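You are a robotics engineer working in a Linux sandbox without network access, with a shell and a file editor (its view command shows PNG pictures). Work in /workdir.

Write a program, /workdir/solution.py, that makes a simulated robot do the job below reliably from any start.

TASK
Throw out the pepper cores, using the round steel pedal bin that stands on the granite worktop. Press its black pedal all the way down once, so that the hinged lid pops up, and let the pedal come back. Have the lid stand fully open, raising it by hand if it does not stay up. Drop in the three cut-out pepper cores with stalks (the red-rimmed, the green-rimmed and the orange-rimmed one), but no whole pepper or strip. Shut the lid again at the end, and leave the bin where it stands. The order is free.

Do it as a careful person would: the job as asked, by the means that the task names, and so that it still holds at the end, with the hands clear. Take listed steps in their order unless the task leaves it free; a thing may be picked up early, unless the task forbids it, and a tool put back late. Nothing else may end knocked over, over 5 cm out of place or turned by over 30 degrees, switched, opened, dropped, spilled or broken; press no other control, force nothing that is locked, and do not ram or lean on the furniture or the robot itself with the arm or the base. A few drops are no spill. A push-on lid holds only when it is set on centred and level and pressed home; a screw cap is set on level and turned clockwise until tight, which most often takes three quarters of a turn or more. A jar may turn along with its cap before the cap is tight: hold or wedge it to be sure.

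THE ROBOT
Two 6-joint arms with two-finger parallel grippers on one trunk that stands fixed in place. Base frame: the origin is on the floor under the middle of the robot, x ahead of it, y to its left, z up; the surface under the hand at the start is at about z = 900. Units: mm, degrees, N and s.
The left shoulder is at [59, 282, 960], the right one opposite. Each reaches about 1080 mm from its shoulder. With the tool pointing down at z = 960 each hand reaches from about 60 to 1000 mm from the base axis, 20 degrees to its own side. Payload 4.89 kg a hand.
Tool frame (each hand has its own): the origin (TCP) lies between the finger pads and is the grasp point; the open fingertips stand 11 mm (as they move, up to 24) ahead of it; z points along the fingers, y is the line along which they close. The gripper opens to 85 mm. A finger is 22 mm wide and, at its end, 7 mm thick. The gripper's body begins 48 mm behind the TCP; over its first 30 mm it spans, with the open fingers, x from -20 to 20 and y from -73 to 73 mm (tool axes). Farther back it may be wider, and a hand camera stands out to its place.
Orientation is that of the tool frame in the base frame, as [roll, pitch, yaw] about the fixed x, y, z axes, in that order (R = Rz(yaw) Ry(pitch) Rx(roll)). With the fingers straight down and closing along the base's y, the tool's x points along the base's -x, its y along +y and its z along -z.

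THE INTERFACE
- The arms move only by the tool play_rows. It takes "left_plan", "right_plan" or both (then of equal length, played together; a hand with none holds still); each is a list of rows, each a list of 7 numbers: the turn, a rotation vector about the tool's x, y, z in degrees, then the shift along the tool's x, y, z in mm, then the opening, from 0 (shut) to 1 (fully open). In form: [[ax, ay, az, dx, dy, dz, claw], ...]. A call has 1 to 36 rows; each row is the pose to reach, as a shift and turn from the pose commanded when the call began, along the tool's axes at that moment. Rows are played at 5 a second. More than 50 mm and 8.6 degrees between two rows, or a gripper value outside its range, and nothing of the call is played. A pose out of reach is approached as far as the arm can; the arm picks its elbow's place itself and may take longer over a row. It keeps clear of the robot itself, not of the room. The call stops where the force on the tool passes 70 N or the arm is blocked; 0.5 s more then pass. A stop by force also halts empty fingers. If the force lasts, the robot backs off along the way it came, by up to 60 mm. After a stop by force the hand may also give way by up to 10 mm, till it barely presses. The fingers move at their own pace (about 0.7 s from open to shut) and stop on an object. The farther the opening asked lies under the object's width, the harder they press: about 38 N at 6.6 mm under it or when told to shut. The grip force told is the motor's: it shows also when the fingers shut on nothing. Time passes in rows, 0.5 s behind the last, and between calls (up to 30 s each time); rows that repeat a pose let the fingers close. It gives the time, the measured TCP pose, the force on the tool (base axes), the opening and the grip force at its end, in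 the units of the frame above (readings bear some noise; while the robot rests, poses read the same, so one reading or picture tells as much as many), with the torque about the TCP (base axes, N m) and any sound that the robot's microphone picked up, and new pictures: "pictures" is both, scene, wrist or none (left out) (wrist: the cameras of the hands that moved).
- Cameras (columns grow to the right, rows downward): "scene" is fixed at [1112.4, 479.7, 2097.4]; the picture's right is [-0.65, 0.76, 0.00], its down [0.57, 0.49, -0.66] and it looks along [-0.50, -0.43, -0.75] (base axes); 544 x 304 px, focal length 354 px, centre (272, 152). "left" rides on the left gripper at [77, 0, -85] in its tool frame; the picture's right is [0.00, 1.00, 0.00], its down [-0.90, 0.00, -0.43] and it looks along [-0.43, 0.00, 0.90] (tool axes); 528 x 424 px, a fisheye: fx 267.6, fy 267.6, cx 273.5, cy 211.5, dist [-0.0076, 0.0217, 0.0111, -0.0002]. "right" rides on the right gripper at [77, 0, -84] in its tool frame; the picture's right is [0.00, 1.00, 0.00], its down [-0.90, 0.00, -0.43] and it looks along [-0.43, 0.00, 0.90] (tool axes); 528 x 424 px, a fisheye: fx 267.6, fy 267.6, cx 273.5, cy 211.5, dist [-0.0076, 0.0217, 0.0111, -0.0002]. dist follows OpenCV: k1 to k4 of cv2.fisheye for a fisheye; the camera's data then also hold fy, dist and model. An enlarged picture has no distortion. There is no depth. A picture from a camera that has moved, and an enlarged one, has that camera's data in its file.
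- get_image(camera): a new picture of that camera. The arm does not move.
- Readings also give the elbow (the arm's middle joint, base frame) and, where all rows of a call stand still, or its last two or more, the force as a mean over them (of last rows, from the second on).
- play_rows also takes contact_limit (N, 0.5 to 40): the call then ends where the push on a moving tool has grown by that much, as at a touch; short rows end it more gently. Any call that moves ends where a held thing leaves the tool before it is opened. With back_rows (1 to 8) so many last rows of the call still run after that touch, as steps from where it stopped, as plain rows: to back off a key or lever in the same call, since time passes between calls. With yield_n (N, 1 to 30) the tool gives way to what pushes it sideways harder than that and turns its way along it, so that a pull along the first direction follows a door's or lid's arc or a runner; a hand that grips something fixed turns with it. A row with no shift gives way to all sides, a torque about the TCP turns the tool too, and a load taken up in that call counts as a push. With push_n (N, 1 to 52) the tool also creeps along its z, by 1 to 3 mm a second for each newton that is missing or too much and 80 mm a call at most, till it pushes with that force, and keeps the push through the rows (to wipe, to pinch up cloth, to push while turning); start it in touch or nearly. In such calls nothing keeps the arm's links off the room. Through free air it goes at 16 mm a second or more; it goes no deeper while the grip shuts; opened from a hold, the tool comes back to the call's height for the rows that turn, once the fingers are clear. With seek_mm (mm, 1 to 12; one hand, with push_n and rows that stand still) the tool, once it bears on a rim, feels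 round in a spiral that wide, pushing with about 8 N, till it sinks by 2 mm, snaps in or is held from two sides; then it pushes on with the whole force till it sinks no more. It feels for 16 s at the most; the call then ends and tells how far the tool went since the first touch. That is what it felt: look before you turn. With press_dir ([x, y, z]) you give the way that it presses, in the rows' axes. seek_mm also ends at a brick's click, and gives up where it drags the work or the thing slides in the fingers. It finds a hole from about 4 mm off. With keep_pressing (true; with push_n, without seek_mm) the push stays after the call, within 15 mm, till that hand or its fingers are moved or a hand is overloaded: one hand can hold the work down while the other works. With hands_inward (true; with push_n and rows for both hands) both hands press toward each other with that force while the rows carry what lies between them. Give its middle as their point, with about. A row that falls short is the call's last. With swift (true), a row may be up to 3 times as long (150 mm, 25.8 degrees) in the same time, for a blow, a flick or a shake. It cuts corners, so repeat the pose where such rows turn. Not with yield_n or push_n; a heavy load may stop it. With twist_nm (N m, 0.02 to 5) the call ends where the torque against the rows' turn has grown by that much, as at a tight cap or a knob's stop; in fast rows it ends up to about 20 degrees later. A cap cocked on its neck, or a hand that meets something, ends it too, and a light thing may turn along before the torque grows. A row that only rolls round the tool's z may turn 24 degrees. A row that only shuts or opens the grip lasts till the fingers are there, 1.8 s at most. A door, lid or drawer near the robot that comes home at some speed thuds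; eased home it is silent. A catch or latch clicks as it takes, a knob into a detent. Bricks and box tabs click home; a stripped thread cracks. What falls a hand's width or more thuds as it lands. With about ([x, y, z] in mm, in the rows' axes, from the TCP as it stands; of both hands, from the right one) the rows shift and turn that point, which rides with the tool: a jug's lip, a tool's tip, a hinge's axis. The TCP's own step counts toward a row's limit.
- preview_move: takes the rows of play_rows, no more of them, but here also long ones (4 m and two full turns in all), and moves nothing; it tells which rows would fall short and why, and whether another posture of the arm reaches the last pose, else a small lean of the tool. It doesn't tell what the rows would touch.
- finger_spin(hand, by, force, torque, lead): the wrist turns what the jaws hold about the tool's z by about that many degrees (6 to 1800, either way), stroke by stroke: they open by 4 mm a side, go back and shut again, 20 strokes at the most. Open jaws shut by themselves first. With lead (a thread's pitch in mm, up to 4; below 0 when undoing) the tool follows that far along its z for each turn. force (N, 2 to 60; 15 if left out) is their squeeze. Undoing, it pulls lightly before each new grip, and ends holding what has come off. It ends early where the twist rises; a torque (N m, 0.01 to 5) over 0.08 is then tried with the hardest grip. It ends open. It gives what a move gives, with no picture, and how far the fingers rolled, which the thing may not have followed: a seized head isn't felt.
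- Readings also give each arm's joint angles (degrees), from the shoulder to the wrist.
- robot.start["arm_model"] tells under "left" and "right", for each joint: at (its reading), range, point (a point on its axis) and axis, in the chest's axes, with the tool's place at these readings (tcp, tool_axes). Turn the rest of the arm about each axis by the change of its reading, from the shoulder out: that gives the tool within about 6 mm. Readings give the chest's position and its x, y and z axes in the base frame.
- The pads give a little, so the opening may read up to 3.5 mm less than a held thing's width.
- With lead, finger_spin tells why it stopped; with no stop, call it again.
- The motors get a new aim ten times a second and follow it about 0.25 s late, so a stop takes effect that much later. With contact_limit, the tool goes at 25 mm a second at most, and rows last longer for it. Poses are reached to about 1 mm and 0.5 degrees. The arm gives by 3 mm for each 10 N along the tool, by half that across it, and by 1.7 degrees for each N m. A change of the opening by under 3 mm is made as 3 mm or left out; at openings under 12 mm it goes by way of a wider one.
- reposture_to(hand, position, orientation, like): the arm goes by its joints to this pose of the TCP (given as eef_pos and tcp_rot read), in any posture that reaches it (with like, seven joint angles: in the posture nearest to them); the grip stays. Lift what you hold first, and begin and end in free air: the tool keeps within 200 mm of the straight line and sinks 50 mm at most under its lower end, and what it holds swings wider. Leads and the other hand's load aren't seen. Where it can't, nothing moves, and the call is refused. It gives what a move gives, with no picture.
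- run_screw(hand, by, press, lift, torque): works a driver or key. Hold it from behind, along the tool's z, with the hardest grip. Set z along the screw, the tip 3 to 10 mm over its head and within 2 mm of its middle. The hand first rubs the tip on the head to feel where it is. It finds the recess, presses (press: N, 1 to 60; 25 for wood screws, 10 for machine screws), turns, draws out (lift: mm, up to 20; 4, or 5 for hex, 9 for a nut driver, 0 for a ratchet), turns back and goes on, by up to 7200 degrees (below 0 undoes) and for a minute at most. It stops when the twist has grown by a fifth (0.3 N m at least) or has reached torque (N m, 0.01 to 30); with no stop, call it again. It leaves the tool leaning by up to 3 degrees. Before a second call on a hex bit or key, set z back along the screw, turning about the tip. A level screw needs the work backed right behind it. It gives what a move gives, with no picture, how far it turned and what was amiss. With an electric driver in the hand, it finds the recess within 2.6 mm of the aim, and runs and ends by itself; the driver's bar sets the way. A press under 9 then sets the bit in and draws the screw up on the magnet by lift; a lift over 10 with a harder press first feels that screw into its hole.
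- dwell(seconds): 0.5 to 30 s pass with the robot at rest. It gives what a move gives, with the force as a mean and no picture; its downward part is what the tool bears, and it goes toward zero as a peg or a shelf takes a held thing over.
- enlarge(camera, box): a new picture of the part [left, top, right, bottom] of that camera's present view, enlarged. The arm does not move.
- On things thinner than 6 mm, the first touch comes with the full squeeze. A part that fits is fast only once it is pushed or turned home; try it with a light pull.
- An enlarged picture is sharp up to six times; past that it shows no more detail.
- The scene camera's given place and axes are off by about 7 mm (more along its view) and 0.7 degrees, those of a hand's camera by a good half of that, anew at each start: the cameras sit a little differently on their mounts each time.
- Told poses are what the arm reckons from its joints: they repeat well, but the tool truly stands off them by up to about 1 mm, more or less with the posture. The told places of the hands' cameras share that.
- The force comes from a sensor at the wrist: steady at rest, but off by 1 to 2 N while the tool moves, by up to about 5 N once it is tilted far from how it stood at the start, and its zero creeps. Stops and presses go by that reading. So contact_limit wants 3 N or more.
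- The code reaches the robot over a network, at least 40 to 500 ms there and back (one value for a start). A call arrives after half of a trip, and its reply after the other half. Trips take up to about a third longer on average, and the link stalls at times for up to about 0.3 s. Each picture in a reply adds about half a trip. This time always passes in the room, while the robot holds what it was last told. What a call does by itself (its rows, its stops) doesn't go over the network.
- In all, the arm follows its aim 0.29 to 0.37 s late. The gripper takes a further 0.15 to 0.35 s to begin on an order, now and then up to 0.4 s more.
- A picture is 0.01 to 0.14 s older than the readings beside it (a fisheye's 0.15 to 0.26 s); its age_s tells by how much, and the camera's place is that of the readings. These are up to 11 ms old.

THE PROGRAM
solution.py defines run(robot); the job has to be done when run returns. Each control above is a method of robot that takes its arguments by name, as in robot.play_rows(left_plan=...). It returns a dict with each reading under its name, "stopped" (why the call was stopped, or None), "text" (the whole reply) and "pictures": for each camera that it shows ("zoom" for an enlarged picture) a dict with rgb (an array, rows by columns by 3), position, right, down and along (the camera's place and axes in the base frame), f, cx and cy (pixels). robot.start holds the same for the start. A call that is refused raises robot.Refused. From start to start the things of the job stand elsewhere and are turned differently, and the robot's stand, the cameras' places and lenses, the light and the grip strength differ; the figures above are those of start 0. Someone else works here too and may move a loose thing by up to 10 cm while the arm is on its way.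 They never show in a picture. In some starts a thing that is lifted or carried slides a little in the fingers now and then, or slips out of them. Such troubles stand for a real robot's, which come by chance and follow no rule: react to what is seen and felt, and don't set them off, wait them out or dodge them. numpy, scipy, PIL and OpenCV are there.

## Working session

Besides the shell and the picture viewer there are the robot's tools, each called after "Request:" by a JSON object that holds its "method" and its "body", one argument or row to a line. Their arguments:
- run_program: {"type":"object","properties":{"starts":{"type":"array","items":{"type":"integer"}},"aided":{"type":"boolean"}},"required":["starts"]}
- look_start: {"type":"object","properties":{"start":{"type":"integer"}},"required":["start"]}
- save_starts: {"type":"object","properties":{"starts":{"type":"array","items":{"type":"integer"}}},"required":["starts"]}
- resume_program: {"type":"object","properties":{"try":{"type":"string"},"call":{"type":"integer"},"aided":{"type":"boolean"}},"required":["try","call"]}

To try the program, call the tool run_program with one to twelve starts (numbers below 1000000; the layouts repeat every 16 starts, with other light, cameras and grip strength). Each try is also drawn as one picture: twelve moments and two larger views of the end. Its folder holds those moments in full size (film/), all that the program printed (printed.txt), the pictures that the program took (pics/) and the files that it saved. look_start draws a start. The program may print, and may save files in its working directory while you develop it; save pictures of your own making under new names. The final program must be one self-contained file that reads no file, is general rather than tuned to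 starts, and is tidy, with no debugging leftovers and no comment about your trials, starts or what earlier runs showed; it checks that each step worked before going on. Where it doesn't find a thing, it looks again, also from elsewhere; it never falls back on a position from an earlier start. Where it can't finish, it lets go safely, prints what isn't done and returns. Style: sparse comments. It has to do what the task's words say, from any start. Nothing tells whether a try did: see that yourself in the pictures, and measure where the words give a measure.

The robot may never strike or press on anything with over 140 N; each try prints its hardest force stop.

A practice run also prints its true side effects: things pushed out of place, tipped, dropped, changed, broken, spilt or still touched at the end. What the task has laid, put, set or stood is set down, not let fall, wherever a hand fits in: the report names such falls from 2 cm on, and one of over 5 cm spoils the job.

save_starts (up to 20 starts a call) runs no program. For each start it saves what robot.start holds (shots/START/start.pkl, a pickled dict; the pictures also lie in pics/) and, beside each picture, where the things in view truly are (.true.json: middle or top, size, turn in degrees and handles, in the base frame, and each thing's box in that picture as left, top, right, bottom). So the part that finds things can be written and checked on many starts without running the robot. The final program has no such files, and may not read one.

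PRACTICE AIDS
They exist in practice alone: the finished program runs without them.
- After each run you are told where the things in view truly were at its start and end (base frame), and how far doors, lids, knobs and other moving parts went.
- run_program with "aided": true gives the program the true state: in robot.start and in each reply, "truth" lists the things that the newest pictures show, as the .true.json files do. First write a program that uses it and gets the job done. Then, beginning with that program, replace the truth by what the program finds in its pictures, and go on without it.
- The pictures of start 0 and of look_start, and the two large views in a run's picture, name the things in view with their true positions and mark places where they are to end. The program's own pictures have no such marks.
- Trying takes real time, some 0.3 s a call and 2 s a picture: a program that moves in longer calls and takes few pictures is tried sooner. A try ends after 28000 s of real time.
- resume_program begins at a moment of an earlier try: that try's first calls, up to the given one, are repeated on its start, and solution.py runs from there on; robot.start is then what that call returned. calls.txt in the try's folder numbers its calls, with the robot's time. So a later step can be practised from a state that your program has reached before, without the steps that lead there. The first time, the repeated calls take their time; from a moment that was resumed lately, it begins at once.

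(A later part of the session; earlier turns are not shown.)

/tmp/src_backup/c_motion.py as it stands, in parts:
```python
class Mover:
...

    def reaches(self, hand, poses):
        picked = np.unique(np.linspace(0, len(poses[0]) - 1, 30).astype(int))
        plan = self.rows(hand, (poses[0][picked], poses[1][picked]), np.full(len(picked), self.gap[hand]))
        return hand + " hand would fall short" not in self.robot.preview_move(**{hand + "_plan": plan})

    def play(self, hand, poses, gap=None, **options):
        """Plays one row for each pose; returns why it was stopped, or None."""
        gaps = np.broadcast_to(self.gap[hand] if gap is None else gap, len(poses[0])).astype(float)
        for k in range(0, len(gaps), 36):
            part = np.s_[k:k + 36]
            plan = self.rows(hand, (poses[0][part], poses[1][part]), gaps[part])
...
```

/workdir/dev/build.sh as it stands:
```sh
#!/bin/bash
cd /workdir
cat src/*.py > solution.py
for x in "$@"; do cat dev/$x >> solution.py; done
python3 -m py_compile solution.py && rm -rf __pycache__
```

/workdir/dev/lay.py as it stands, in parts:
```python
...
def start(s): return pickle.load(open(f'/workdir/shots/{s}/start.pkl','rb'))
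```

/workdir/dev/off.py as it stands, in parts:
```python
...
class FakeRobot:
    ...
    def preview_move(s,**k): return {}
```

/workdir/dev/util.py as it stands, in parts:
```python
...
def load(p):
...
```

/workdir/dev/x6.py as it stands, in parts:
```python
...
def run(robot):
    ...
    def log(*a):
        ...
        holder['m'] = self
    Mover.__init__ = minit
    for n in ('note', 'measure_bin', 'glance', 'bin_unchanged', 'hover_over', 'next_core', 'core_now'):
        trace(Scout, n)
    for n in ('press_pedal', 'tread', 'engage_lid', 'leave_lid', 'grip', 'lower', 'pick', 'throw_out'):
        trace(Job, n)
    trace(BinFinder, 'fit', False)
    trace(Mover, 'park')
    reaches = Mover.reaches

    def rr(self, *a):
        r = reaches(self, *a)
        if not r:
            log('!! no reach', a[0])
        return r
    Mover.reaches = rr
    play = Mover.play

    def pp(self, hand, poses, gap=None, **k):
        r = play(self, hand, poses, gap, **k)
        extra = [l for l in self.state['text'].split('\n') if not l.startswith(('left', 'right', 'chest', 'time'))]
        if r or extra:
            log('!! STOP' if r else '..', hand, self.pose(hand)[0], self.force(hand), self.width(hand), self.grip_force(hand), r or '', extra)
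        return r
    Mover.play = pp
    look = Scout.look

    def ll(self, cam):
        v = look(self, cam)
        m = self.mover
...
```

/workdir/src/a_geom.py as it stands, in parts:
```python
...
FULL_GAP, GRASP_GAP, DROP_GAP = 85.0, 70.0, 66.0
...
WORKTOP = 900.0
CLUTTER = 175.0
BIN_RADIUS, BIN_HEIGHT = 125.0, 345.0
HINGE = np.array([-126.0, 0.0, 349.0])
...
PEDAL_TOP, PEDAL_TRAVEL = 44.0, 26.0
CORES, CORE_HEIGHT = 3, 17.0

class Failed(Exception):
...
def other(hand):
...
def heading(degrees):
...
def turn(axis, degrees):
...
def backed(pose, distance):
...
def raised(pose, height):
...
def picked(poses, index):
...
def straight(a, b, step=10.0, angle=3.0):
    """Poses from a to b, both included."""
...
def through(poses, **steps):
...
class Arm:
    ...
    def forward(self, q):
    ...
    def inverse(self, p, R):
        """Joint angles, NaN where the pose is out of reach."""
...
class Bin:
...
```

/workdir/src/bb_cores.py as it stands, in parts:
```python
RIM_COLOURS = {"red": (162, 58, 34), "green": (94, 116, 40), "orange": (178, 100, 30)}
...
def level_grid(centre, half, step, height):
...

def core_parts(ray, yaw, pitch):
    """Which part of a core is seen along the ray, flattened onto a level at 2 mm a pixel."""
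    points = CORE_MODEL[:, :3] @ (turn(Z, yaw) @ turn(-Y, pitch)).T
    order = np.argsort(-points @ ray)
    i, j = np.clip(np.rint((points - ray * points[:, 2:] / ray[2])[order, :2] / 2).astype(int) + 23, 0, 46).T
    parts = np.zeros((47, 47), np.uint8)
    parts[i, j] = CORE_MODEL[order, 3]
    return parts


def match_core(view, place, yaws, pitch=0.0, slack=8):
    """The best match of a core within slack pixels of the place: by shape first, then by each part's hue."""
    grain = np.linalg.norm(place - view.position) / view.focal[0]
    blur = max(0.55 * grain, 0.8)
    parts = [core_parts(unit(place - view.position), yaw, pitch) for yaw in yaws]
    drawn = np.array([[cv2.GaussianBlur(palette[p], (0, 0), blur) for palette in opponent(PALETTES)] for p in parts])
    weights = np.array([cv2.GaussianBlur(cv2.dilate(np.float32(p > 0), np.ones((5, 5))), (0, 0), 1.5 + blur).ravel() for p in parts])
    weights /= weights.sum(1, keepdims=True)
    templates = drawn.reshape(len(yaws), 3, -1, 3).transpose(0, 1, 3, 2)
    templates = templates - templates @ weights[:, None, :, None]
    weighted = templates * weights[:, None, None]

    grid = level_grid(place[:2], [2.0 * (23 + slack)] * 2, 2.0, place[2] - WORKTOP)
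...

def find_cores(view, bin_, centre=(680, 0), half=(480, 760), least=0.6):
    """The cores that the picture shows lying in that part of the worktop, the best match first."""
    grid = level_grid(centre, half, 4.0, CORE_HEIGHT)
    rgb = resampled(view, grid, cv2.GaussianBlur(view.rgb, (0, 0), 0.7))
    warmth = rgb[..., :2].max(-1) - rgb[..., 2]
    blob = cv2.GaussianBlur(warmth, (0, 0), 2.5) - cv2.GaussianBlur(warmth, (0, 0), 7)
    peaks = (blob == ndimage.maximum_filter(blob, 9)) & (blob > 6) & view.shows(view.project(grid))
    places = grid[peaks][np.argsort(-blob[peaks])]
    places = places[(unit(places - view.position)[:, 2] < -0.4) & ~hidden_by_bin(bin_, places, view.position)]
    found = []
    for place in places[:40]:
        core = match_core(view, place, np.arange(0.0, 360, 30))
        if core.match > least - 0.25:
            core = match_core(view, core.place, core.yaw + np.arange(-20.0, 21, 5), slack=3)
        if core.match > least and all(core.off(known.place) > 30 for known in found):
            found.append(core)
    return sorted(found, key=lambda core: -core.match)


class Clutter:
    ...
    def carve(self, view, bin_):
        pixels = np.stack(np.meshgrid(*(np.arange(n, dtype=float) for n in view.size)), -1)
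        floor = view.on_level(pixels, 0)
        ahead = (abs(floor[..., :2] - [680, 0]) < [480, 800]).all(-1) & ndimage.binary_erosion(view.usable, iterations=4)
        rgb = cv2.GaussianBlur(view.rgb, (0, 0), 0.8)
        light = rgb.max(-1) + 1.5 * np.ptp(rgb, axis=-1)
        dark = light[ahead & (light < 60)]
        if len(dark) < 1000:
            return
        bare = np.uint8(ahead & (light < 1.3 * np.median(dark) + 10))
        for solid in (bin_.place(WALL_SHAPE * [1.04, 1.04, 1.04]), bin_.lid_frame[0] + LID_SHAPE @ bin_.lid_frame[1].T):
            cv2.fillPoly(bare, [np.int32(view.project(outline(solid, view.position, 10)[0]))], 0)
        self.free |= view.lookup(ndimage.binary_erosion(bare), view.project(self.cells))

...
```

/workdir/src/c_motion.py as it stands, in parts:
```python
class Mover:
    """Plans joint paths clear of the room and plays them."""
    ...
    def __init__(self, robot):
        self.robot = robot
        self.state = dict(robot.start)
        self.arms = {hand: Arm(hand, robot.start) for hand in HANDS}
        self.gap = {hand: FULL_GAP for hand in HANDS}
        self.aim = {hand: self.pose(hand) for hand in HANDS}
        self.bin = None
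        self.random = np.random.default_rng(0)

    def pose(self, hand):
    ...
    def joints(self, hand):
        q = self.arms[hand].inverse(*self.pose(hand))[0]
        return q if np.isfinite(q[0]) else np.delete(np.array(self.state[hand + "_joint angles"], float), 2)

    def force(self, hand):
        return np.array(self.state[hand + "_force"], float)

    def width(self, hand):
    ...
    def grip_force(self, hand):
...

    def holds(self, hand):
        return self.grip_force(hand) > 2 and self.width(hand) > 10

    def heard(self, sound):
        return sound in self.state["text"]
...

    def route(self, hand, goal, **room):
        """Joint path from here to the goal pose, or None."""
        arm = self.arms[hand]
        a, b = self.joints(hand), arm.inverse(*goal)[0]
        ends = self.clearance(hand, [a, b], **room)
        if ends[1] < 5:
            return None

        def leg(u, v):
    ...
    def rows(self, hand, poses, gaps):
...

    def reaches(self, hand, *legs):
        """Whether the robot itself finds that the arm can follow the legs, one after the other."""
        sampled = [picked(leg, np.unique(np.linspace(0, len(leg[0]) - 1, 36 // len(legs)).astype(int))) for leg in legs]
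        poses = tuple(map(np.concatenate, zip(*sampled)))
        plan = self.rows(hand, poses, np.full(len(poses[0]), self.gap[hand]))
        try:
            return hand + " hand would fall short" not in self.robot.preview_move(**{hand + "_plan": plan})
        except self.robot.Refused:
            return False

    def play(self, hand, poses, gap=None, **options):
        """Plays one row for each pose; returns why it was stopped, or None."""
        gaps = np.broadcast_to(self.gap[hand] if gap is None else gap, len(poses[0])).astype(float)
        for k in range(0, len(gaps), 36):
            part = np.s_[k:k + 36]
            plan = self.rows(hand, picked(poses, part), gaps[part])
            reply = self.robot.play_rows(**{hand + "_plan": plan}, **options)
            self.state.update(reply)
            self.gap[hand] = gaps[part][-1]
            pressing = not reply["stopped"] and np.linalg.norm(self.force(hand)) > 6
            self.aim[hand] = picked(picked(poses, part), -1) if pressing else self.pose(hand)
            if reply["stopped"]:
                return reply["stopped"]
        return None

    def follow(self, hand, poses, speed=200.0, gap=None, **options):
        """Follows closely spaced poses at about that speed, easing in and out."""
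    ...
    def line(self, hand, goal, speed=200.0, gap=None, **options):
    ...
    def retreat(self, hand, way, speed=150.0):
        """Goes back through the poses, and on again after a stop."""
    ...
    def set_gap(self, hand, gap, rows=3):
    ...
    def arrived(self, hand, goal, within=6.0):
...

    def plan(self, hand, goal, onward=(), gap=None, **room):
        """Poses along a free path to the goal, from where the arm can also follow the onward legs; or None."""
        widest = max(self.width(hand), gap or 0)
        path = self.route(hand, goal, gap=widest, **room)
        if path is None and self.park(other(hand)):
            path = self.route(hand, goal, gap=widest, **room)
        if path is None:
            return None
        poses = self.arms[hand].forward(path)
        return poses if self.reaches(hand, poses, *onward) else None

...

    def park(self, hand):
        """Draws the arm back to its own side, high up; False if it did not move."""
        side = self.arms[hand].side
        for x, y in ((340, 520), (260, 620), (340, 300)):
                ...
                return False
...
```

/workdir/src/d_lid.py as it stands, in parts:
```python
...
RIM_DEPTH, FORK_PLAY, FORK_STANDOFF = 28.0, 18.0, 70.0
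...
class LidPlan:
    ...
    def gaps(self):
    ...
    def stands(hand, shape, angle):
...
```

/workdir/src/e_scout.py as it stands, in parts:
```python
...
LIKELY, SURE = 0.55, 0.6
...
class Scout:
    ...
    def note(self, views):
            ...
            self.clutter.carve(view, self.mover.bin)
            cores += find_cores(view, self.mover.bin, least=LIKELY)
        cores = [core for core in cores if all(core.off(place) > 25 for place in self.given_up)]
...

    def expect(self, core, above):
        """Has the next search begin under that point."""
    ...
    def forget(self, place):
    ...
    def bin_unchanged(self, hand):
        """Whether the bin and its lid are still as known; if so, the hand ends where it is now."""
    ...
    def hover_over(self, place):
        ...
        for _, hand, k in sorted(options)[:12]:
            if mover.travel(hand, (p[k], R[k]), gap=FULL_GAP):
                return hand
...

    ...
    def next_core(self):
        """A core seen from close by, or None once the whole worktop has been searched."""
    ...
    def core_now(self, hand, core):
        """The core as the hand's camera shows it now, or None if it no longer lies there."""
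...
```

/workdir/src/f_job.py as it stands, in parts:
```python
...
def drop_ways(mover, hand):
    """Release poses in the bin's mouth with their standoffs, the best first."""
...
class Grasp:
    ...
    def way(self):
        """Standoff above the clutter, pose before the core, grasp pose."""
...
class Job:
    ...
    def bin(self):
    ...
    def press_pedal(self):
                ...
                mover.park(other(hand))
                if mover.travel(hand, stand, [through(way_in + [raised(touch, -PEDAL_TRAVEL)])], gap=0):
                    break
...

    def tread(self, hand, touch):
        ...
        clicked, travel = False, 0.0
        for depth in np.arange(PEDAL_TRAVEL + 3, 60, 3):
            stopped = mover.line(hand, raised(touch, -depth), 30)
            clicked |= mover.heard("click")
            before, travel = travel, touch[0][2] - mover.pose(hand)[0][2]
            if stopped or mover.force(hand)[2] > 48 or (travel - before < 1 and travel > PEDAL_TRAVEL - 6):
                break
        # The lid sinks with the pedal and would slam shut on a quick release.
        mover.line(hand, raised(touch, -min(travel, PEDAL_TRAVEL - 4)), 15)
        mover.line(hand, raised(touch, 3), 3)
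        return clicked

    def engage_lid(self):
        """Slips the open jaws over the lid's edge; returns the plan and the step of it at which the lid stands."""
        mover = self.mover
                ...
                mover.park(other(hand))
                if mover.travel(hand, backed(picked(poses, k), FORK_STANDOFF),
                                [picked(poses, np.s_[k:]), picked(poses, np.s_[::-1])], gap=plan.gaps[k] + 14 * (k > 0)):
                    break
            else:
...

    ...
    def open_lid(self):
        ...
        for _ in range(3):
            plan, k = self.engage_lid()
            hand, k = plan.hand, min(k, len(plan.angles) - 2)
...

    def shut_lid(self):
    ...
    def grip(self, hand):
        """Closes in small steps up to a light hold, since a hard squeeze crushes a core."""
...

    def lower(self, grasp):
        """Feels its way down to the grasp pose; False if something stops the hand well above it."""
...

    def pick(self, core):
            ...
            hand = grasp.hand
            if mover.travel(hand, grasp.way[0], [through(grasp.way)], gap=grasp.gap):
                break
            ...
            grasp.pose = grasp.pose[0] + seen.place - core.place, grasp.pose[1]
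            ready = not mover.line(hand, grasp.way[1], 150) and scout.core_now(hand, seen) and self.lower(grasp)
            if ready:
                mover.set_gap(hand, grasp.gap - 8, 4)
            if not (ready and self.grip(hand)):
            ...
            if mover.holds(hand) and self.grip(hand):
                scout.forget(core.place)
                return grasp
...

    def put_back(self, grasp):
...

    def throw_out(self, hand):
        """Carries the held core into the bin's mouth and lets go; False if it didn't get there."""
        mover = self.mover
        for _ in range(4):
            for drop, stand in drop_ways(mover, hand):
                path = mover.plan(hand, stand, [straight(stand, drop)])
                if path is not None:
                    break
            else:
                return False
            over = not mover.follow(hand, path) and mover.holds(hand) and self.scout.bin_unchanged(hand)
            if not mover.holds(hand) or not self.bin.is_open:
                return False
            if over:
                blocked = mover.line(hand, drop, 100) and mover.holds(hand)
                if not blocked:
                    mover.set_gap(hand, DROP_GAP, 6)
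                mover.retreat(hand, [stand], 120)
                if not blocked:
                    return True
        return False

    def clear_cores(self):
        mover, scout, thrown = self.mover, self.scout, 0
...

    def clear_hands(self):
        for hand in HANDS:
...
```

```bash
cd /workdir && grep -n -B1 -m1 "preview" <(sed -n '/ 25[34]\./,$p' runs/022_start2010/calls.txt); grep -E " 25[0-9]\." runs/022_start2010/calls.txt | head -5; python3 - <<'E'
p='/workdir/dev/x6.py'; s=open(p).read()
s=s.replace('''    reaches = Mover.reaches
''','''    reaches = Mover.reaches
    last = {}
    preview = robot.preview_move

    def pv(**k):
        try:
            r = preview(**k)
        except robot.Refused as e:
            last['t'] = 'REFUSED ' + str(e)
            raise
        last['t'] = r['text']
        return r
    robot.preview_move = pv
''')
s=s.replace("log('!! no reach', a[0])","log('!! no reach', len(a) - 1, last['t'][:170].replace('\\n', ' '))")
open(p,'w').write(s)
E
cat > dev/x7.py <<'E'


def run(robot):
    job = Job(robot)
    job.mover.bin = Bin(711, -109, -131, 94.)
    job.mover.gap['left'] = DROP_GAP
    job.shut_lid()
E
python3 - <<'E'
import json,pickle
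s=pickle.load(open('/workdir/shots/10/start.pkl','rb')); print(list(s.keys()))
E
dev/build.sh x7.py x6.py
```

```text
1-136 253.9 s play_rows
2:137 254.3 s preview_move
135 252.0 s play_rows
136 253.9 s play_rows
137 254.3 s preview_move
138 254.5 s preview_move
139 254.7 s preview_move
['stopped', 'text', 'time_s', 'left_eef_pos', 'left_tcp_rot', 'left_force', 'left_wrist_torque', 'left_width', 'left_grip_force', 'left_joint angles', 'left_elbow', 'right_eef_pos', 'right_tcp_rot', 'right_force', 'right_wrist_torque', 'right_width', 'right_grip_force', 'right_joint angles', 'right_elbow', 'chest position', 'chest axes', 'pictures', 'arm_model']
```

Request:
{"method": "resume_program", "body": {
  "try": "022_start2010",
  "call": 136
}}

```text
start 2010: the program ran to its end; ended at 281 s after 29 calls; force stops 0; side effects: none; picture: runs/023_start2010/film.png
truly, at the start (base frame, mm): pedal middle [614.0, -221.0, 939.0], turned to -0.0 degrees (shut 0.0, open 6.0); pedal bin lid middle [711.0, -109.0, 1263.0], turned to -0.0 degrees (shut 0.0, open 94.0); red pepper core middle [856.0, 206.0, 917.0], turned -129.0 degrees; green pepper core middle [886.0, 94.0, 918.0], turned 139.0 degrees; orange pepper core middle [920.0, 267.0, 917.0], turned -53.0 degrees; pedal bin middle [712.0, -108.0, 1072.0], turned -41.0 degrees
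truly, at the end (base frame, mm): pedal middle [610.0, -219.0, 939.0], turned to -0.0 degrees (shut 0.0, open 6.0); pedal bin lid middle [710.0, -108.0, 1263.0], turned to -0.0 degrees (shut 0.0, open 94.0); pedal bin middle [711.0, -107.0, 1072.0], turned -42.0 degrees
truly, parts that move: pedal turns from 0 (shut) to 6 (open) degrees: -0 at the start, -0 to 6.5 on the way, -0 at the end; pedal bin lid turns from 0 (shut) to 94 (open) degrees: -0 at the start, -0 to 94 on the way, -0 at the end; top island drawer slides from 0 (shut) to 475 (open) mm: 0 at the start, 0 to 0 on the way, 0 at the end; second island drawer slides from 0 (shut) to 475 (open) mm: 0 at the start, 0 to 0 on the way, 0 at the end
```

```bash
cd /workdir && d=$(ls -d runs/023*); cat $d/printed.txt | tail -5; grep "no reach" $d/log.txt | cut -c1-220 | uniq -c | head -24
```

```text
      1 253.9 !! no reach 3 left hand would fall short: row 17, 18, 19, 20, 21, 22, 23, 24, 25 (row 17: joint 6 at its end (1 is at the shoulder); short by 21.0 mm and 145.0 degrees; another posture
      1 253.9 !! no reach 3 left hand would fall short: row 17, 18, 19, 20, 21, 22, 23, 24, 25 (row 17: joint 6 at its end (1 is at the shoulder); short by 17.0 mm and 144.0 degrees; another posture
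      1 253.9 !! no reach 3 left hand would fall short: row 17, 18, 19, 20, 21, 22, 23, 24, 25 (row 17: joint 6 at its end (1 is at the shoulder); short by 16.0 mm and 143.0 degrees; another posture
      1 253.9 !! no reach 3 left hand would fall short: row 16, 17, 18, 19, 20, 21, 22, 23, 24, 25 (row 16: joint 6 at its end (1 is at the shoulder); short by 16.0 mm and 135.0 degrees; another pos
      1 253.9 !! no reach 3 left hand would fall short: row 16, 17, 18, 19, 20, 21, 22, 23, 24, 25 (row 16: joint 6 at its end (1 is at the shoulder); short by 14.0 mm and 133.0 degrees; another pos
      1 253.9 !! no reach 3 left hand would fall short: row 16, 17, 18, 19, 20, 21, 22, 23, 24, 25 (row 16: joint 6 at its end (1 is at the shoulder); short by 13.0 mm and 130.0 degrees; another pos
      1 253.9 !! no reach 3 left hand would fall short: row 17, 18, 19, 20, 21, 22, 23, 24, 25 (row 17: joint 3 at its end (1 is at the shoulder); short by 29.0 mm and 244.0 degrees; another posture
      1 253.9 !! no reach 3 left hand would fall short: row 17, 18, 19, 20, 21, 22, 23, 24, 25 (row 17: joint 3 at its end (1 is at the shoulder); short by 26.0 mm and 235.0 degrees; another posture
      1 253.9 !! no reach 3 left hand would fall short: row 17, 18, 19, 20, 21, 22, 23, 24, 25 (row 17: joint 3 at its end (1 is at the shoulder); short by 25.0 mm and 227.0 degrees; another posture
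      1 253.9 !! no reach 3 left hand would fall short: row 17, 18, 19, 20, 21, 22, 23, 24, 25 (row 17: joint 6 at its end (1 is at the shoulder); short by 19.0 mm and 142.0 degrees; another posture
      1 253.9 !! no reach 3 left hand would fall short: row 17, 18, 19, 20, 21, 22, 23, 24, 25 (row 17: joint 6 at its end (1 is at the shoulder); short by 17.0 mm and 139.0 degrees; another posture
      1 253.9 !! no reach 3 left hand would fall short: row 16, 17, 18, 19, 20, 21, 22, 23, 24, 25 (row 16: joint 6 at its end (1 is at the shoulder); short by 14.0 mm and 135.0 degrees; another pos
      1 253.9 !! no reach 3 left hand would fall short: row 17, 18, 19, 20, 21, 22, 23, 24, 25 (row 17: joint 6 at its end (1 is at the shoulder); short by 21.0 mm and 143.0 degrees; another posture
      1 253.9 !! no reach 3 left hand would fall short: row 17, 18, 19, 20, 21, 22, 23, 24, 25 (row 17: joint 6 at its end (1 is at the shoulder); short by 18.0 mm and 141.0 degrees; another posture
      1 253.9 !! no reach 3 left hand would fall short: row 17, 18, 19, 20, 21, 22, 23, 24, 25 (row 17: joint 6 at its end (1 is at the shoulder); short by 15.0 mm and 140.0 degrees; another posture
      1 253.9 !! no reach 3 left hand would fall short: row 16, 17, 18, 19, 20, 21, 22, 23, 24, 25 (row 16: joint 6 at its end (1 is at the shoulder); short by 17.0 mm and 137.0 degrees; another pos
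      1 253.9 !! no reach 3 left hand would fall short: row 12, 13, 14, 15, 16, 17, 18, 19, 20, 21, 22, 23, 24, 25 (row 12: joint 6 at its end (1 is at the shoulder); short by 19.0 mm and 126.0 degr
      1 253.9 !! no reach 3 left hand would fall short: row 12, 13, 14, 15, 16, 17, 18, 19, 20, 21, 22, 23, 24, 25 (row 12: joint 6 at its end (1 is at the shoulder); short by 13.0 mm and 127.0 degr
      1 253.9 !! no reach 3 left hand would fall short: row 12, 13, 14, 15, 16, 17, 18, 19, 20, 21, 22, 23, 24, 25 (row 12: joint 6 at its end (1 is at the shoulder); short by 10.0 mm and 128.0 degr
```

```bash
cd /workdir && python3 - <<'E'
p='src/c_motion.py'; s=open(p).read()
old=s[s.index('    def reaches'):s.index('    def play(')]
new='''    def reaches(self, hand, poses):
        """Whether the robot itself finds that the arm can follow the poses from here."""
        poses = picked(poses, np.unique(np.linspace(0, len(poses[0]) - 1, 36).astype(int)))
        plan = self.rows(hand, poses, np.full(len(poses[0]), self.gap[hand]))
        try:
            return hand + " hand would fall short" not in self.robot.preview_move(**{hand + "_plan": plan})
        except self.robot.Refused:
            return False

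'''
s=s.replace(old,new)
old=s[s.index('    def plan('):s.index('    def park(')]
new='''    def path_to(self, hand, goal, gap=None):
        """Poses along a free path to the goal, or None."""
        widest = max(self.width(hand), gap or 0)
        q = self.route(hand, goal, widest)
        if q is None and self.park(other(hand)):
            q = self.route(hand, goal, widest)
        if q is None or not self.reaches(hand, self.arms[hand].forward(q)):
            return None
        return self.arms[hand].forward(q)

    def travel(self, hand, goal, gap=None):
        """Goes to the pose by a free path; False if there is none or the hand did not get there."""
        path = self.path_to(hand, goal, gap)
        return path is not None and not self.follow(hand, path, gap=gap) and self.arrived(hand, goal, 12)

'''
s=s.replace(old,new)
s=s.replace("def route(self, hand, goal, **room):","def route(self, hand, goal, gap=None):").replace(", **room)",", gap)")
open(p,'w').write(s)
p='src/f_job.py'; s=open(p).read()
s=s.replace("if mover.travel(hand, stand, [through(way_in + [raised(touch, -PEDAL_TRAVEL)])], gap=0):","if mover.travel(hand, stand, 0) and mover.reaches(hand, through(way_in + [raised(touch, -PEDAL_TRAVEL)])):")
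s=s.replace('''                if mover.travel(hand, backed(picked(poses, k), FORK_STANDOFF),
                                [picked(poses, np.s_[k:]), picked(poses, np.s_[::-1])], gap=plan.gaps[k] + 14 * (k > 0)):
''','''                if (mover.travel(hand, backed(picked(poses, k), FORK_STANDOFF), plan.gaps[k] + 14 * (k > 0))
                        and mover.reaches(hand, picked(poses, np.s_[k::way]))):
''')
s=s.replace('''    def engage_lid(self):
        """Slips the open jaws over the lid's edge; returns the plan and the step of it at which the lid stands."""''','''    def engage_lid(self, way):
        """Slips the jaws over the lid's edge to swing it up (1) or down (-1); returns the plan and its present step."""''')
a,b=s.split("plan, k = self.engage_lid()",1); s=a+"plan, k = self.engage_lid(1)"+b.replace("self.engage_lid()","self.engage_lid(-1)")
s=s.replace("if mover.travel(hand, grasp.way[0], [through(grasp.way)], gap=grasp.gap):","if mover.travel(hand, grasp.way[0], grasp.gap) and mover.reaches(hand, through(grasp.way)):")
old=s[s.index('    def throw_out'):s.index('    def clear_cores')]
new='''    def throw_out(self, hand):
        """Carries the held core into the bin's mouth and lets go; False if it didn't get there."""
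        mover = self.mover
        for _ in range(4):
            for drop, stand in drop_ways(mover, hand):
                over = mover.travel(hand, stand) and mover.reaches(hand, straight(stand, drop))
                if over or not mover.holds(hand):
                    break
            else:
                return False
            over = mover.holds(hand) and self.scout.bin_unchanged(hand)
            if not mover.holds(hand) or not self.bin.is_open:
                return False
            if over:
                blocked = mover.line(hand, drop, 100) and mover.holds(hand)
                if not blocked:
                    mover.set_gap(hand, DROP_GAP, 6)
                mover.retreat(hand, [stand], 120)
                if not blocked:
                    return True
        return False

'''
s=s.replace(old,new)
open(p,'w').write(s)
p='src/e_scout.py'; s=open(p).read()
s=s.replace("gap=FULL_GAP)","FULL_GAP)")
open(p,'w').write(s)
p='dev/x6.py'; s=open(p).read()
s=s.replace("log('!! no reach', len(a) - 1,","log('!! no reach', __import__('sys')._getframe(1).f_code.co_name,")
s=s.replace('''        if r or extra:''','''        q = self.arms[hand].inverse(*self.pose(hand))[0]
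        told = np.delete(np.array(self.state[hand + '_joint angles']), 2)
        if not np.abs(q - told).max() < 4:
            log('!! STOP posture', hand, np.round(q), told)
        if r or extra:''')
open(p,'w').write(s)
E
dev/build.sh x7.py x6.py
```

```text
(no output)
```

Request:
{"method": "resume_program", "body": {
  "try": "022_start2010",
  "call": 136
}}

```text
start 2010: the program ran to its end; ended at 279 s after 11 calls; force stops 0; side effects: none; picture: runs/024_start2010/film.png
truly, at the start (base frame, mm): pedal middle [614.0, -221.0, 939.0], turned to -0.0 degrees (shut 0.0, open 6.0); pedal bin lid middle [711.0, -109.0, 1263.0], turned to -0.0 degrees (shut 0.0, open 94.0); red pepper core middle [856.0, 206.0, 917.0], turned -129.0 degrees; green pepper core middle [886.0, 94.0, 918.0], turned 139.0 degrees; orange pepper core middle [920.0, 267.0, 917.0], turned -53.0 degrees; pedal bin middle [712.0, -108.0, 1072.0], turned -41.0 degrees
truly, at the end (base frame, mm): pedal middle [610.0, -219.0, 939.0], turned to -0.0 degrees (shut 0.0, open 6.0); pedal bin lid middle [710.0, -108.0, 1263.0], turned to -0.0 degrees (shut 0.0, open 94.0); pedal bin middle [711.0, -107.0, 1072.0], turned -42.0 degrees
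truly, parts that move: pedal turns from 0 (shut) to 6 (open) degrees: -0 at the start, -0 to -0 on the way, -0 at the end; pedal bin lid turns from 0 (shut) to 94 (open) degrees: -0 at the start, -0 to 94 on the way, -0 at the end
```

```bash
cd /workdir && d=$(ls -d runs/024*); cat $d/printed.txt | tail -5; cut -c1-220 $d/log.txt| uniq -c | head -24
```

```text
      1 253.9 park [right] -> False
      1 260.5 look 1 left
      1 260.5 look 2 scene
      1 260.5 fit  -> [Bin(713.6 -111.1 -132.3 lid 93.7), 0.68]
      1 260.5 glance [left] -> True
      1 260.5 bin_unchanged [left] -> True
      1 265.4 engage_lid [-1] -> [plan left, 31]
      1 278.7 look 3 left
      1 278.7 look 4 scene
      1 278.7 fit  -> [Bin(715.2 -109.1 -131.6 lid -0.1), 0.62]
      1 278.7 glance [left] -> True
      1 278.7 leave_lid [left, 0.00] -> None
      1 278.7 cpu 2
```

```bash
cd /workdir && python3 - <<'E'
p='src/c_motion.py'; s=open(p).read()
old=s[s.index('    def path_to('):s.index('    def park(')]
new='''    def travel(self, hand, goal, gap=None):
        """Goes to the pose by a free path; False if there is none or the hand did not get there."""
        widest = max(self.width(hand), gap or 0)
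        q = self.route(hand, goal, widest)
        if q is None and self.park(other(hand)):
            q = self.route(hand, goal, widest)
        if q is None or not self.reaches(hand, self.arms[hand].forward(q)):
            return False
        stopped = self.follow(hand, self.arms[hand].forward(q), gap=gap)
        if stopped and "held thing" not in stopped:
            self.bumps += 1
            if self.bumps > 2:
                raise Failed("the arm keeps being stopped on its way")
        return not stopped and self.arrived(hand, goal, 12)

'''
s=s.replace(old,new)
s=s.replace('''        self.bin = None
''','''        self.bin = None
        self.bumps = 0
''')
s=s.replace('''    def holds(self, hand):
        return self.grip_force(hand) > 2 and self.width(hand) > 10

''','')
open(p,'w').write(s)

p='src/bb_cores.py'; s=open(p).read()
s=s.replace("def core_parts(ray, yaw, pitch):","def core_parts(ray, yaw):").replace("(turn(Z, yaw) @ turn(-Y, pitch)).T","turn(Z, yaw).T")
s=s.replace("yaws, pitch=0.0, slack=8","yaws, slack=8").replace("view.position), yaw, pitch)","view.position), yaw)")
s=s.replace("def find_cores(view, bin_, centre=(680, 0), half=(480, 760), least=0.6):","def find_cores(view, bin_, least):")
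s=s.replace("lying in that part of the worktop","lying on the worktop").replace("grid = level_grid(centre, half, 4.0, CORE_HEIGHT)","grid = level_grid(*WORKSPACE, 4.0, CORE_HEIGHT)")
s=s.replace("(abs(floor[..., :2] - [680, 0]) < [480, 800]).all(-1) & ndimage.binary_erosion(view.usable, iterations=4)","(abs(floor[..., :2] - WORKSPACE[0]) < WORKSPACE[1]).all(-1)\n        ahead &= ndimage.binary_erosion(view.usable, iterations=4)")
open(p,'w').write(s)
p='src/a_geom.py'; s=open(p).read()
s=s.replace("CLUTTER = 175.0\n","WORKSPACE = (680, 0), (480, 760)\nCLUTTER = 175.0\n").replace("CORES, CORE_HEIGHT = 3, 17.0","CORE_HEIGHT = 17.0")
open(p,'w').write(s)
p='src/e_scout.py'; s=open(p).read()
s=s.replace("least=LIKELY","LIKELY")
open(p,'w').write(s)

p='src/f_job.py'; s=open(p).read()
old=s[s.index('        for depth in np.arange'):s.index('        # The lid sinks')]
new='''        for depth in np.arange(PEDAL_TRAVEL + 3, 60, 3):
            stopped = mover.line(hand, raised(touch, -depth), 30)
            clicked |= mover.heard("click")
            before, travel = travel, touch[0][2] - mover.pose(hand)[0][2]
            if stopped or mover.force(hand)[2] > 48 or (clicked and travel - before < 1):
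                break
'''
s=s.replace(old,new)
s=s.replace("        return clicked\n","        return clicked or PEDAL_TRAVEL + 1 < travel < PEDAL_TOP - 6\n")
s=s.replace('''    def lower(self''','''    def keeps(self, hand):
        """Whether the core is still in the hand; a hold that has slackened is tightened."""
        arm = self.mover.arms[hand]
        arm.loaded = arm.loaded and (self.mover.grip_force(hand) > 4 or self.grip(hand))
        return arm.loaded

    def release(self, hand, gap):
        self.mover.set_gap(hand, gap, 6)
        self.mover.arms[hand].loaded = False

    def lower(self''')
old=s[s.index("            ready = not mover.line(hand, grasp.way[1], 150)"):s.index("                scout.forget(core.place)")]
new='''            if not mover.line(hand, grasp.way[1], 150) and scout.core_now(hand, seen) and self.lower(grasp):
                mover.set_gap(hand, grasp.gap - 8, 4)
                mover.arms[hand].loaded = self.grip(hand)
            if not self.keeps(hand):
                self.release(hand, grasp.gap)
            mover.retreat(hand, grasp.way[1::-1])
            if self.keeps(hand):
'''
s=s.replace(old,new)
s=s.replace('''            self.lower(grasp)
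        mover.set_gap(hand, grasp.gap)
''','''            self.lower(grasp)
        self.release(hand, grasp.gap)
''')
old=s[s.index('    def throw_out'):s.index('    def clear_hands')]
new='''    def throw_out(self, hand):
        """Carries the held core into the bin's mouth and lets go; False if it didn't get there."""
        mover = self.mover
        for _ in range(4):
            for drop, stand in drop_ways(mover, hand):
                over = mover.travel(hand, stand) and mover.reaches(hand, straight(stand, drop))
                if not self.keeps(hand):
                    return False
                if over:
                    break
            else:
                return False
            unchanged = self.scout.bin_unchanged(hand)
            if not self.keeps(hand) or not self.bin.is_open:
                return False
            if unchanged:
                blocked = mover.line(hand, drop, 100) and self.keeps(hand)
                if not blocked:
                    self.release(hand, DROP_GAP)
                mover.retreat(hand, [stand], 120)
                if not blocked:
                    return True
        return False

    def clear_cores(self):
        scout, thrown = self.scout, []
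        for _ in range(15):
            if len(thrown) + len(scout.given_up) == len(RIM_COLOURS):
                break
            if not self.bin.is_open:
                self.open_lid()
            core = scout.next_core()
            if core is None:
                break
            grasp = self.pick(core)
            if grasp is None:
                continue
            try:
                if self.throw_out(grasp.hand):
                    thrown.append(core.colour)
                else:
                    scout.expect(core, core.place if self.keeps(grasp.hand) else self.mover.pose(grasp.hand)[0])
            finally:
                if self.keeps(grasp.hand):
                    self.put_back(grasp)
        if len(thrown) < len(RIM_COLOURS):
            raise Failed("not known to be in the bin: " + ", ".join(c for c in RIM_COLOURS if c not in thrown))

'''
s=s.replace(old,new)
open(p,'w').write(s)
E
cat > dev/upset.py <<'E'


def _hook(log):
    import os
    rng = np.random.default_rng(int.from_bytes(os.urandom(4), 'little'))
    plan = ['moved', 'late', None, 'late', 'lowslip', None, 'late', None]
    now = dict(kind=None)
    pick, lower, retreat = Job.pick, Job.lower, Mover.retreat

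    def pick2(self, core):
        now['kind'] = plan.pop(0) if plan else None
        if now['kind'] == 'moved':
            core = replace(core, place=core.place + heading(np.array(rng.uniform(0, 360))) * rng.uniform(20, 90))
            log('!! STOP moved')
        return pick(self, core)

    def lower2(self, grasp):
        if now['kind'] == 'late':
            now['kind'] = None
            shift = heading(np.array(rng.uniform(0, 360))) * rng.uniform(15, 40)
            log('!! STOP late', np.round(shift @ grasp.pose[1]))
            grasp.pose = grasp.pose[0] + shift, grasp.pose[1]
            self.mover.line(grasp.hand, grasp.way[1])
        return lower(self, grasp)

    def retreat2(self, hand, way, speed=150.):
        if now['kind'] == 'lowslip' and self.arms[hand].loaded:
            now['kind'] = None
            gap = self.gap[hand]
            self.line(hand, raised(self.aim[hand], rng.uniform(20, 60)))
            self.set_gap(hand, 50, 5)
            self.set_gap(hand, gap, 4)
            log('!! STOP lowslip')
        return retreat(self, hand, way, speed)
    Job.pick, Job.lower, Mover.retreat = pick2, lower2, retreat2
E
dev/build.sh x6.py upset.py; grep -n "holds\|CORES" solution.py
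```

```text
(no output)
```

Request:
{"method": "run_program", "body": {
  "starts": [44,45,46,47],
  "aided": true
}}

```text
start 44: the program ran to its end; ended at 345 s after 210 calls; force stops 0; side effects: none; picture: runs/025_start44/film.png
truly, at the start (base frame, mm): pedal middle [457.0, -168.0, 939.0], turned to -0.0 degrees (shut 0.0, open 6.0); pedal bin lid middle [605.0, -186.0, 1263.0], turned to -0.0 degrees (shut 0.0, open 94.0); red pepper core middle [704.0, 32.0, 917.0], turned 73.0 degrees; green pepper core middle [565.0, 88.0, 918.0], turned -122.0 degrees; orange pepper core middle [611.0, 237.0, 917.0], turned -94.0 degrees; red bell pepper middle [580.0, 398.0, 936.0], turned -70.0 degrees; pedal bin middle [606.0, -186.0, 1072.0], turned -97.0 degrees; green bell pepper middle [675.0, 414.0, 934.0], turned 105.0 degrees; lid middle [865.0, 255.0, 959.0], turned 2.0 degrees; flat paper towel middle [630.0, 555.0, 900.0], its own corners [[521.0, 619.0, 900.0], [529.0, 480.0, 900.0], [739.0, 491.0, 900.0], [731.0, 630.0, 900.0]], 100% lying open
truly, at the end (base frame, mm): pedal middle [457.0, -167.0, 939.0], turned to -0.0 degrees (shut 0.0, open 6.0); pedal bin lid middle [605.0, -186.0, 1263.0], turned to -0.0 degrees (shut 0.0, open 94.0)
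truly, parts that move: pedal turns from 0 (shut) to 6 (open) degrees: -0 at the start, -0 to 6.5 on the way, -0 at the end; pedal bin lid turns from 0 (shut) to 94 (open) degrees: -0 at the start, -0 to 94 on the way, -0 at the end; top island drawer slides from 0 (shut) to 475 (open) mm: 0 at the start, 0 to 0 on the way, 0 at the end; second island drawer slides from 0 (shut) to 475 (open) mm: 0 at the start, 0 to 0 on the way, 0 at the end

start 45: the program ran to its end; ended at 300 s after 170 calls; force stops 0; side effects: none; picture: runs/025_start45/film.png
truly, at the start (base frame, mm): pedal middle [640.0, -7.0, 939.0], turned to -0.0 degrees (shut 0.0, open 6.0); pedal bin lid middle [721.0, -131.0, 1263.0], turned to -0.0 degrees (shut 0.0, open 94.0); red pepper core middle [761.0, 97.0, 917.0], turned 67.0 degrees; green pepper core middle [547.0, 135.0, 918.0], turned -150.0 degrees; orange pepper core middle [631.0, 222.0, 917.0], turned 134.0 degrees; pedal bin middle [722.0, -132.0, 1072.0], turned -147.0 degrees; red bell pepper middle [580.0, 498.0, 936.0], turned -70.0 degrees; green bell pepper middle [675.0, 514.0, 934.0], turned 105.0 degrees; lid middle [865.0, 235.0, 959.0], turned -2.0 degrees; lid middle [865.0, 355.0, 959.0], turned 2.0 degrees
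truly, at the end (base frame, mm): pedal middle [639.0, -7.0, 939.0], turned to -0.0 degrees (shut 0.0, open 6.0); pedal bin lid middle [721.0, -131.0, 1263.0], turned to -0.0 degrees (shut 0.0, open 94.0); red pepper core middle [715.0, -115.0, 941.0], turned 53.0 degrees; bin top [722.0, -132.0, 924.0], turned -147.0 degrees; green pepper core middle [637.0, -171.0, 940.0], turned -36.0 degrees; orange pepper core middle [743.0, -48.0, 941.0], turned 62.0 degrees
truly, parts that move: pedal turns from 0 (shut) to 6 (open) degrees: -0 at the start, -0 to 6.5 on the way, -0 at the end; pedal bin lid turns from 0 (shut) to 94 (open) degrees: -0 at the start, -0 to 94 on the way, -0 at the end; right island cupboard door turns from 0 (shut) to 108 (open) degrees: 0 at the start, 0 to 0 on the way, 0 at the end; top island drawer slides from 0 (shut) to 475 (open) mm: 0 at the start, 0 to 0 on the way, 0 at the end

start 46: the program ran to its end; ended at 484 s after 267 calls; force stops 0; side effects: none; picture: runs/025_start46/film.png
truly, at the start (base frame, mm): pedal middle [562.0, -243.0, 939.0], turned to -0.0 degrees (shut 0.0, open 6.0); pedal bin lid middle [555.0, -392.0, 1263.0], turned to -0.0 degrees (shut 0.0, open 94.0); red pepper core middle [466.0, 23.0, 917.0], turned -111.0 degrees; green pepper core middle [593.0, -64.0, 918.0], turned -162.0 degrees; orange pepper core middle [498.0, -97.0, 917.0], turned -30.0 degrees; red bell pepper middle [480.0, 198.0, 936.0], turned -70.0 degrees; green bell pepper middle [575.0, 214.0, 934.0], turned 105.0 degrees; pedal bin middle [555.0, -393.0, 1072.0], turned 177.0 degrees; flat paper towel middle [530.0, 355.0, 900.0], its own corners [[421.0, 419.0, 900.0], [429.0, 280.0, 900.0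], [639.0, 291.0, 900.0], [631.0, 430.0, 900.0]], 100% lying open; red pepper strip middle [505.0, 468.0, 918.0], turned -2.0 degrees; red pepper strip middle [492.0, 487.0, 918.0], turned -12.0 degrees; red pepper strip middle [710.0, 244.0, 912.0], turned -102.0 degrees; orange pepper strip middle [573.0, 495.0, 918.0], turned -82.0 degrees; red pepper strip middle [735.0, 252.0, 911.0], turned -81.0 degrees; orange pepper strip middle [595.0, 505.0, 919.0], turned -94.0 degrees; dinner plate middle [750.0, 240.0, 910.0], turned -90.0 degrees
truly, at the end (base frame, mm): pedal middle [553.0, -241.0, 939.0], turned to -0.0 degrees (shut 0.0, open 6.0); pedal bin lid middle [552.0, -390.0, 1263.0], turned to -0.0 degrees (shut 0.0, open 94.0); red pepper core middle [558.0, -298.0, 941.0], turned 176.0 degrees
truly, parts that move: pedal turns from 0 (shut) to 6 (open) degrees: -0 at the start, -0 to 6.5 on the way, -0 at the end; pedal bin lid turns from 0 (shut) to 94 (open) degrees: -0 at the start, -0 to 94 on the way, -0 at the end; second island drawer slides from 0 (shut) to 475 (open) mm: 0 at the start, 0 to 0 on the way, 0 at the end

start 47: the program ran to its end; ended at 284 s after 172 calls; force stops 0; side effects: none; picture: runs/025_start47/film.png
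truly, at the start (base frame, mm): pedal middle [570.0, 252.0, 939.0], turned to -0.0 degrees (shut 0.0, open 6.0); pedal bin lid middle [717.0, 278.0, 1263.0], turned to -0.0 degrees (shut 0.0, open 94.0); red pepper core middle [774.0, -67.0, 917.0], turned 29.0 degrees; green pepper core middle [880.0, -275.0, 918.0], turned 1.0 degrees; orange pepper core middle [866.0, -137.0, 917.0], turned -167.0 degrees; lid middle [635.0, -255.0, 959.0], turned -178.0 degrees; pedal bin middle [718.0, 278.0, 1072.0], turned -80.0 degrees; lid middle [635.0, -135.0, 959.0], turned 178.0 degrees; food box middle [635.0, -255.0, 930.0], turned -178.0 degrees; kitchen scale middle [380.0, -300.0, 909.0], turned -180.0 degrees; food box middle [635.0, -135.0, 930.0], turned 178.0 degrees; freezer bag middle [615.0, 50.0, 957.0]; kitchen scale tare button middle [325.0, -214.0, 919.0], slid to -0.0 (shut 0.0, open 2.0); green pepper strip middle [614.0, -446.0, 911.0], turned 104.0 degrees; green pepper strip middle [639.0, -428.0, 911.0], turned -98.0 degrees; spinner crank middle [380.0, -593.0, 1051.0], turned to 0.0 degrees (shut 0.0, open 360.0)
truly, at the end (base frame, mm): pedal middle [570.0, 254.0, 939.0], turned to -0.0 degrees (shut 0.0, open 6.0); pedal bin lid middle [717.0, 278.0, 1263.0], turned to -0.0 degrees (shut 0.0, open 94.0); spinner crank middle [380.0, -593.0, 1051.0], turned to 0.0 degrees (shut 0.0, open 360.0)
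truly, parts that move: pedal turns from 0 (shut) to 6 (open) degrees: -0 at the start, -0 to 6.5 on the way, -0 at the end; pedal bin lid turns from 0 (shut) to 94 (open) degrees: -0 at the start, -0 to 94 on the way, -0 at the end; kitchen scale tare button slides from 0 (shut) to 2 (open) mm: -0 at the start, -0 to -0 on the way, -0 at the end; spinner crank turns from 0 (shut) to 360 (open) degrees: 0 at the start, 0 to 0 on the way, 0 at the end
```

```bash
cd /workdir && python3 dev/chk.py 025 | grep -v "row 4 .*held thing" | cut -c1-150
```

```text
025_start44 meas 1 hover 6 pick 6 thrown 3 thud 3 glq 0.64 now 0.87 noreach 0 345.2 cpu 25 
      102.3 !! STOP moved
      106.9 core_now [left, Core(orange [576. 200. 917.] 265 m0.93)] -> None
      115.8 !! STOP late [-17.  13.   0.]
      213.6 !! STOP late [12. 26.  0.]
      220.8 !! STOP left [640.9 246.2 942.7] [0.3 0.4 0.2] 70.3 0.0 stopped in row 24 (left hand): the force on the tool changed by as much as was ask
      260.8 !! STOP lowslip
      273.7 grip [left] -> False
025_start45 meas 1 hover 4 pick 4 thrown 3 thud 3 glq 0.58 now 0.88 noreach 0 299.6 cpu 22 
      109.3 !! STOP moved
      115.8 core_now [left, Core(red [721.  36. 917.] 65 m0.93)] -> None
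      126.2 !! STOP late [ 1. 19.  0.]
      223.2 !! STOP late [-11. -18.   0.]
025_start46 meas 1 hover 8 pick 8 thrown 3 thud 3 glq 0.53 now 0.86 noreach 0 484.1 cpu 27 
      104.6 !! STOP moved
      113.9 core_now [right, Core(red [506. -44. 917.] 245 m0.95)] -> None
      125.5 !! STOP late [22.  5.  5.]
      158.4 grip [right] -> False
      230.2 !! STOP late [ 12. -30.   0.]
      237.5 !! STOP left [450.8  48.3 948.6] [-0.3  0.2  1.8] 70.4 0.5 stopped in row 23 (left hand): the force on the tool changed by as much as was 
      279.3 !! STOP lowslip
      292.6 grip [left] -> False
      362.4 !! STOP late [ 26. -25.   0.]
      395.7 grip [right] -> False
025_start47 meas 1 hover 4 pick 4 thrown 3 thud 3 glq 0.68 now 0.84 noreach 3 284.2 cpu 22 
      97.0 !! STOP moved
      101.0 core_now [right, Core(orange [ 876. -186.  917.] 190 m0.87)] -> None
      112.5 !! STOP late [ 21. -18.   6.]
      209.7 !! STOP late [24. -1. -5.]
```

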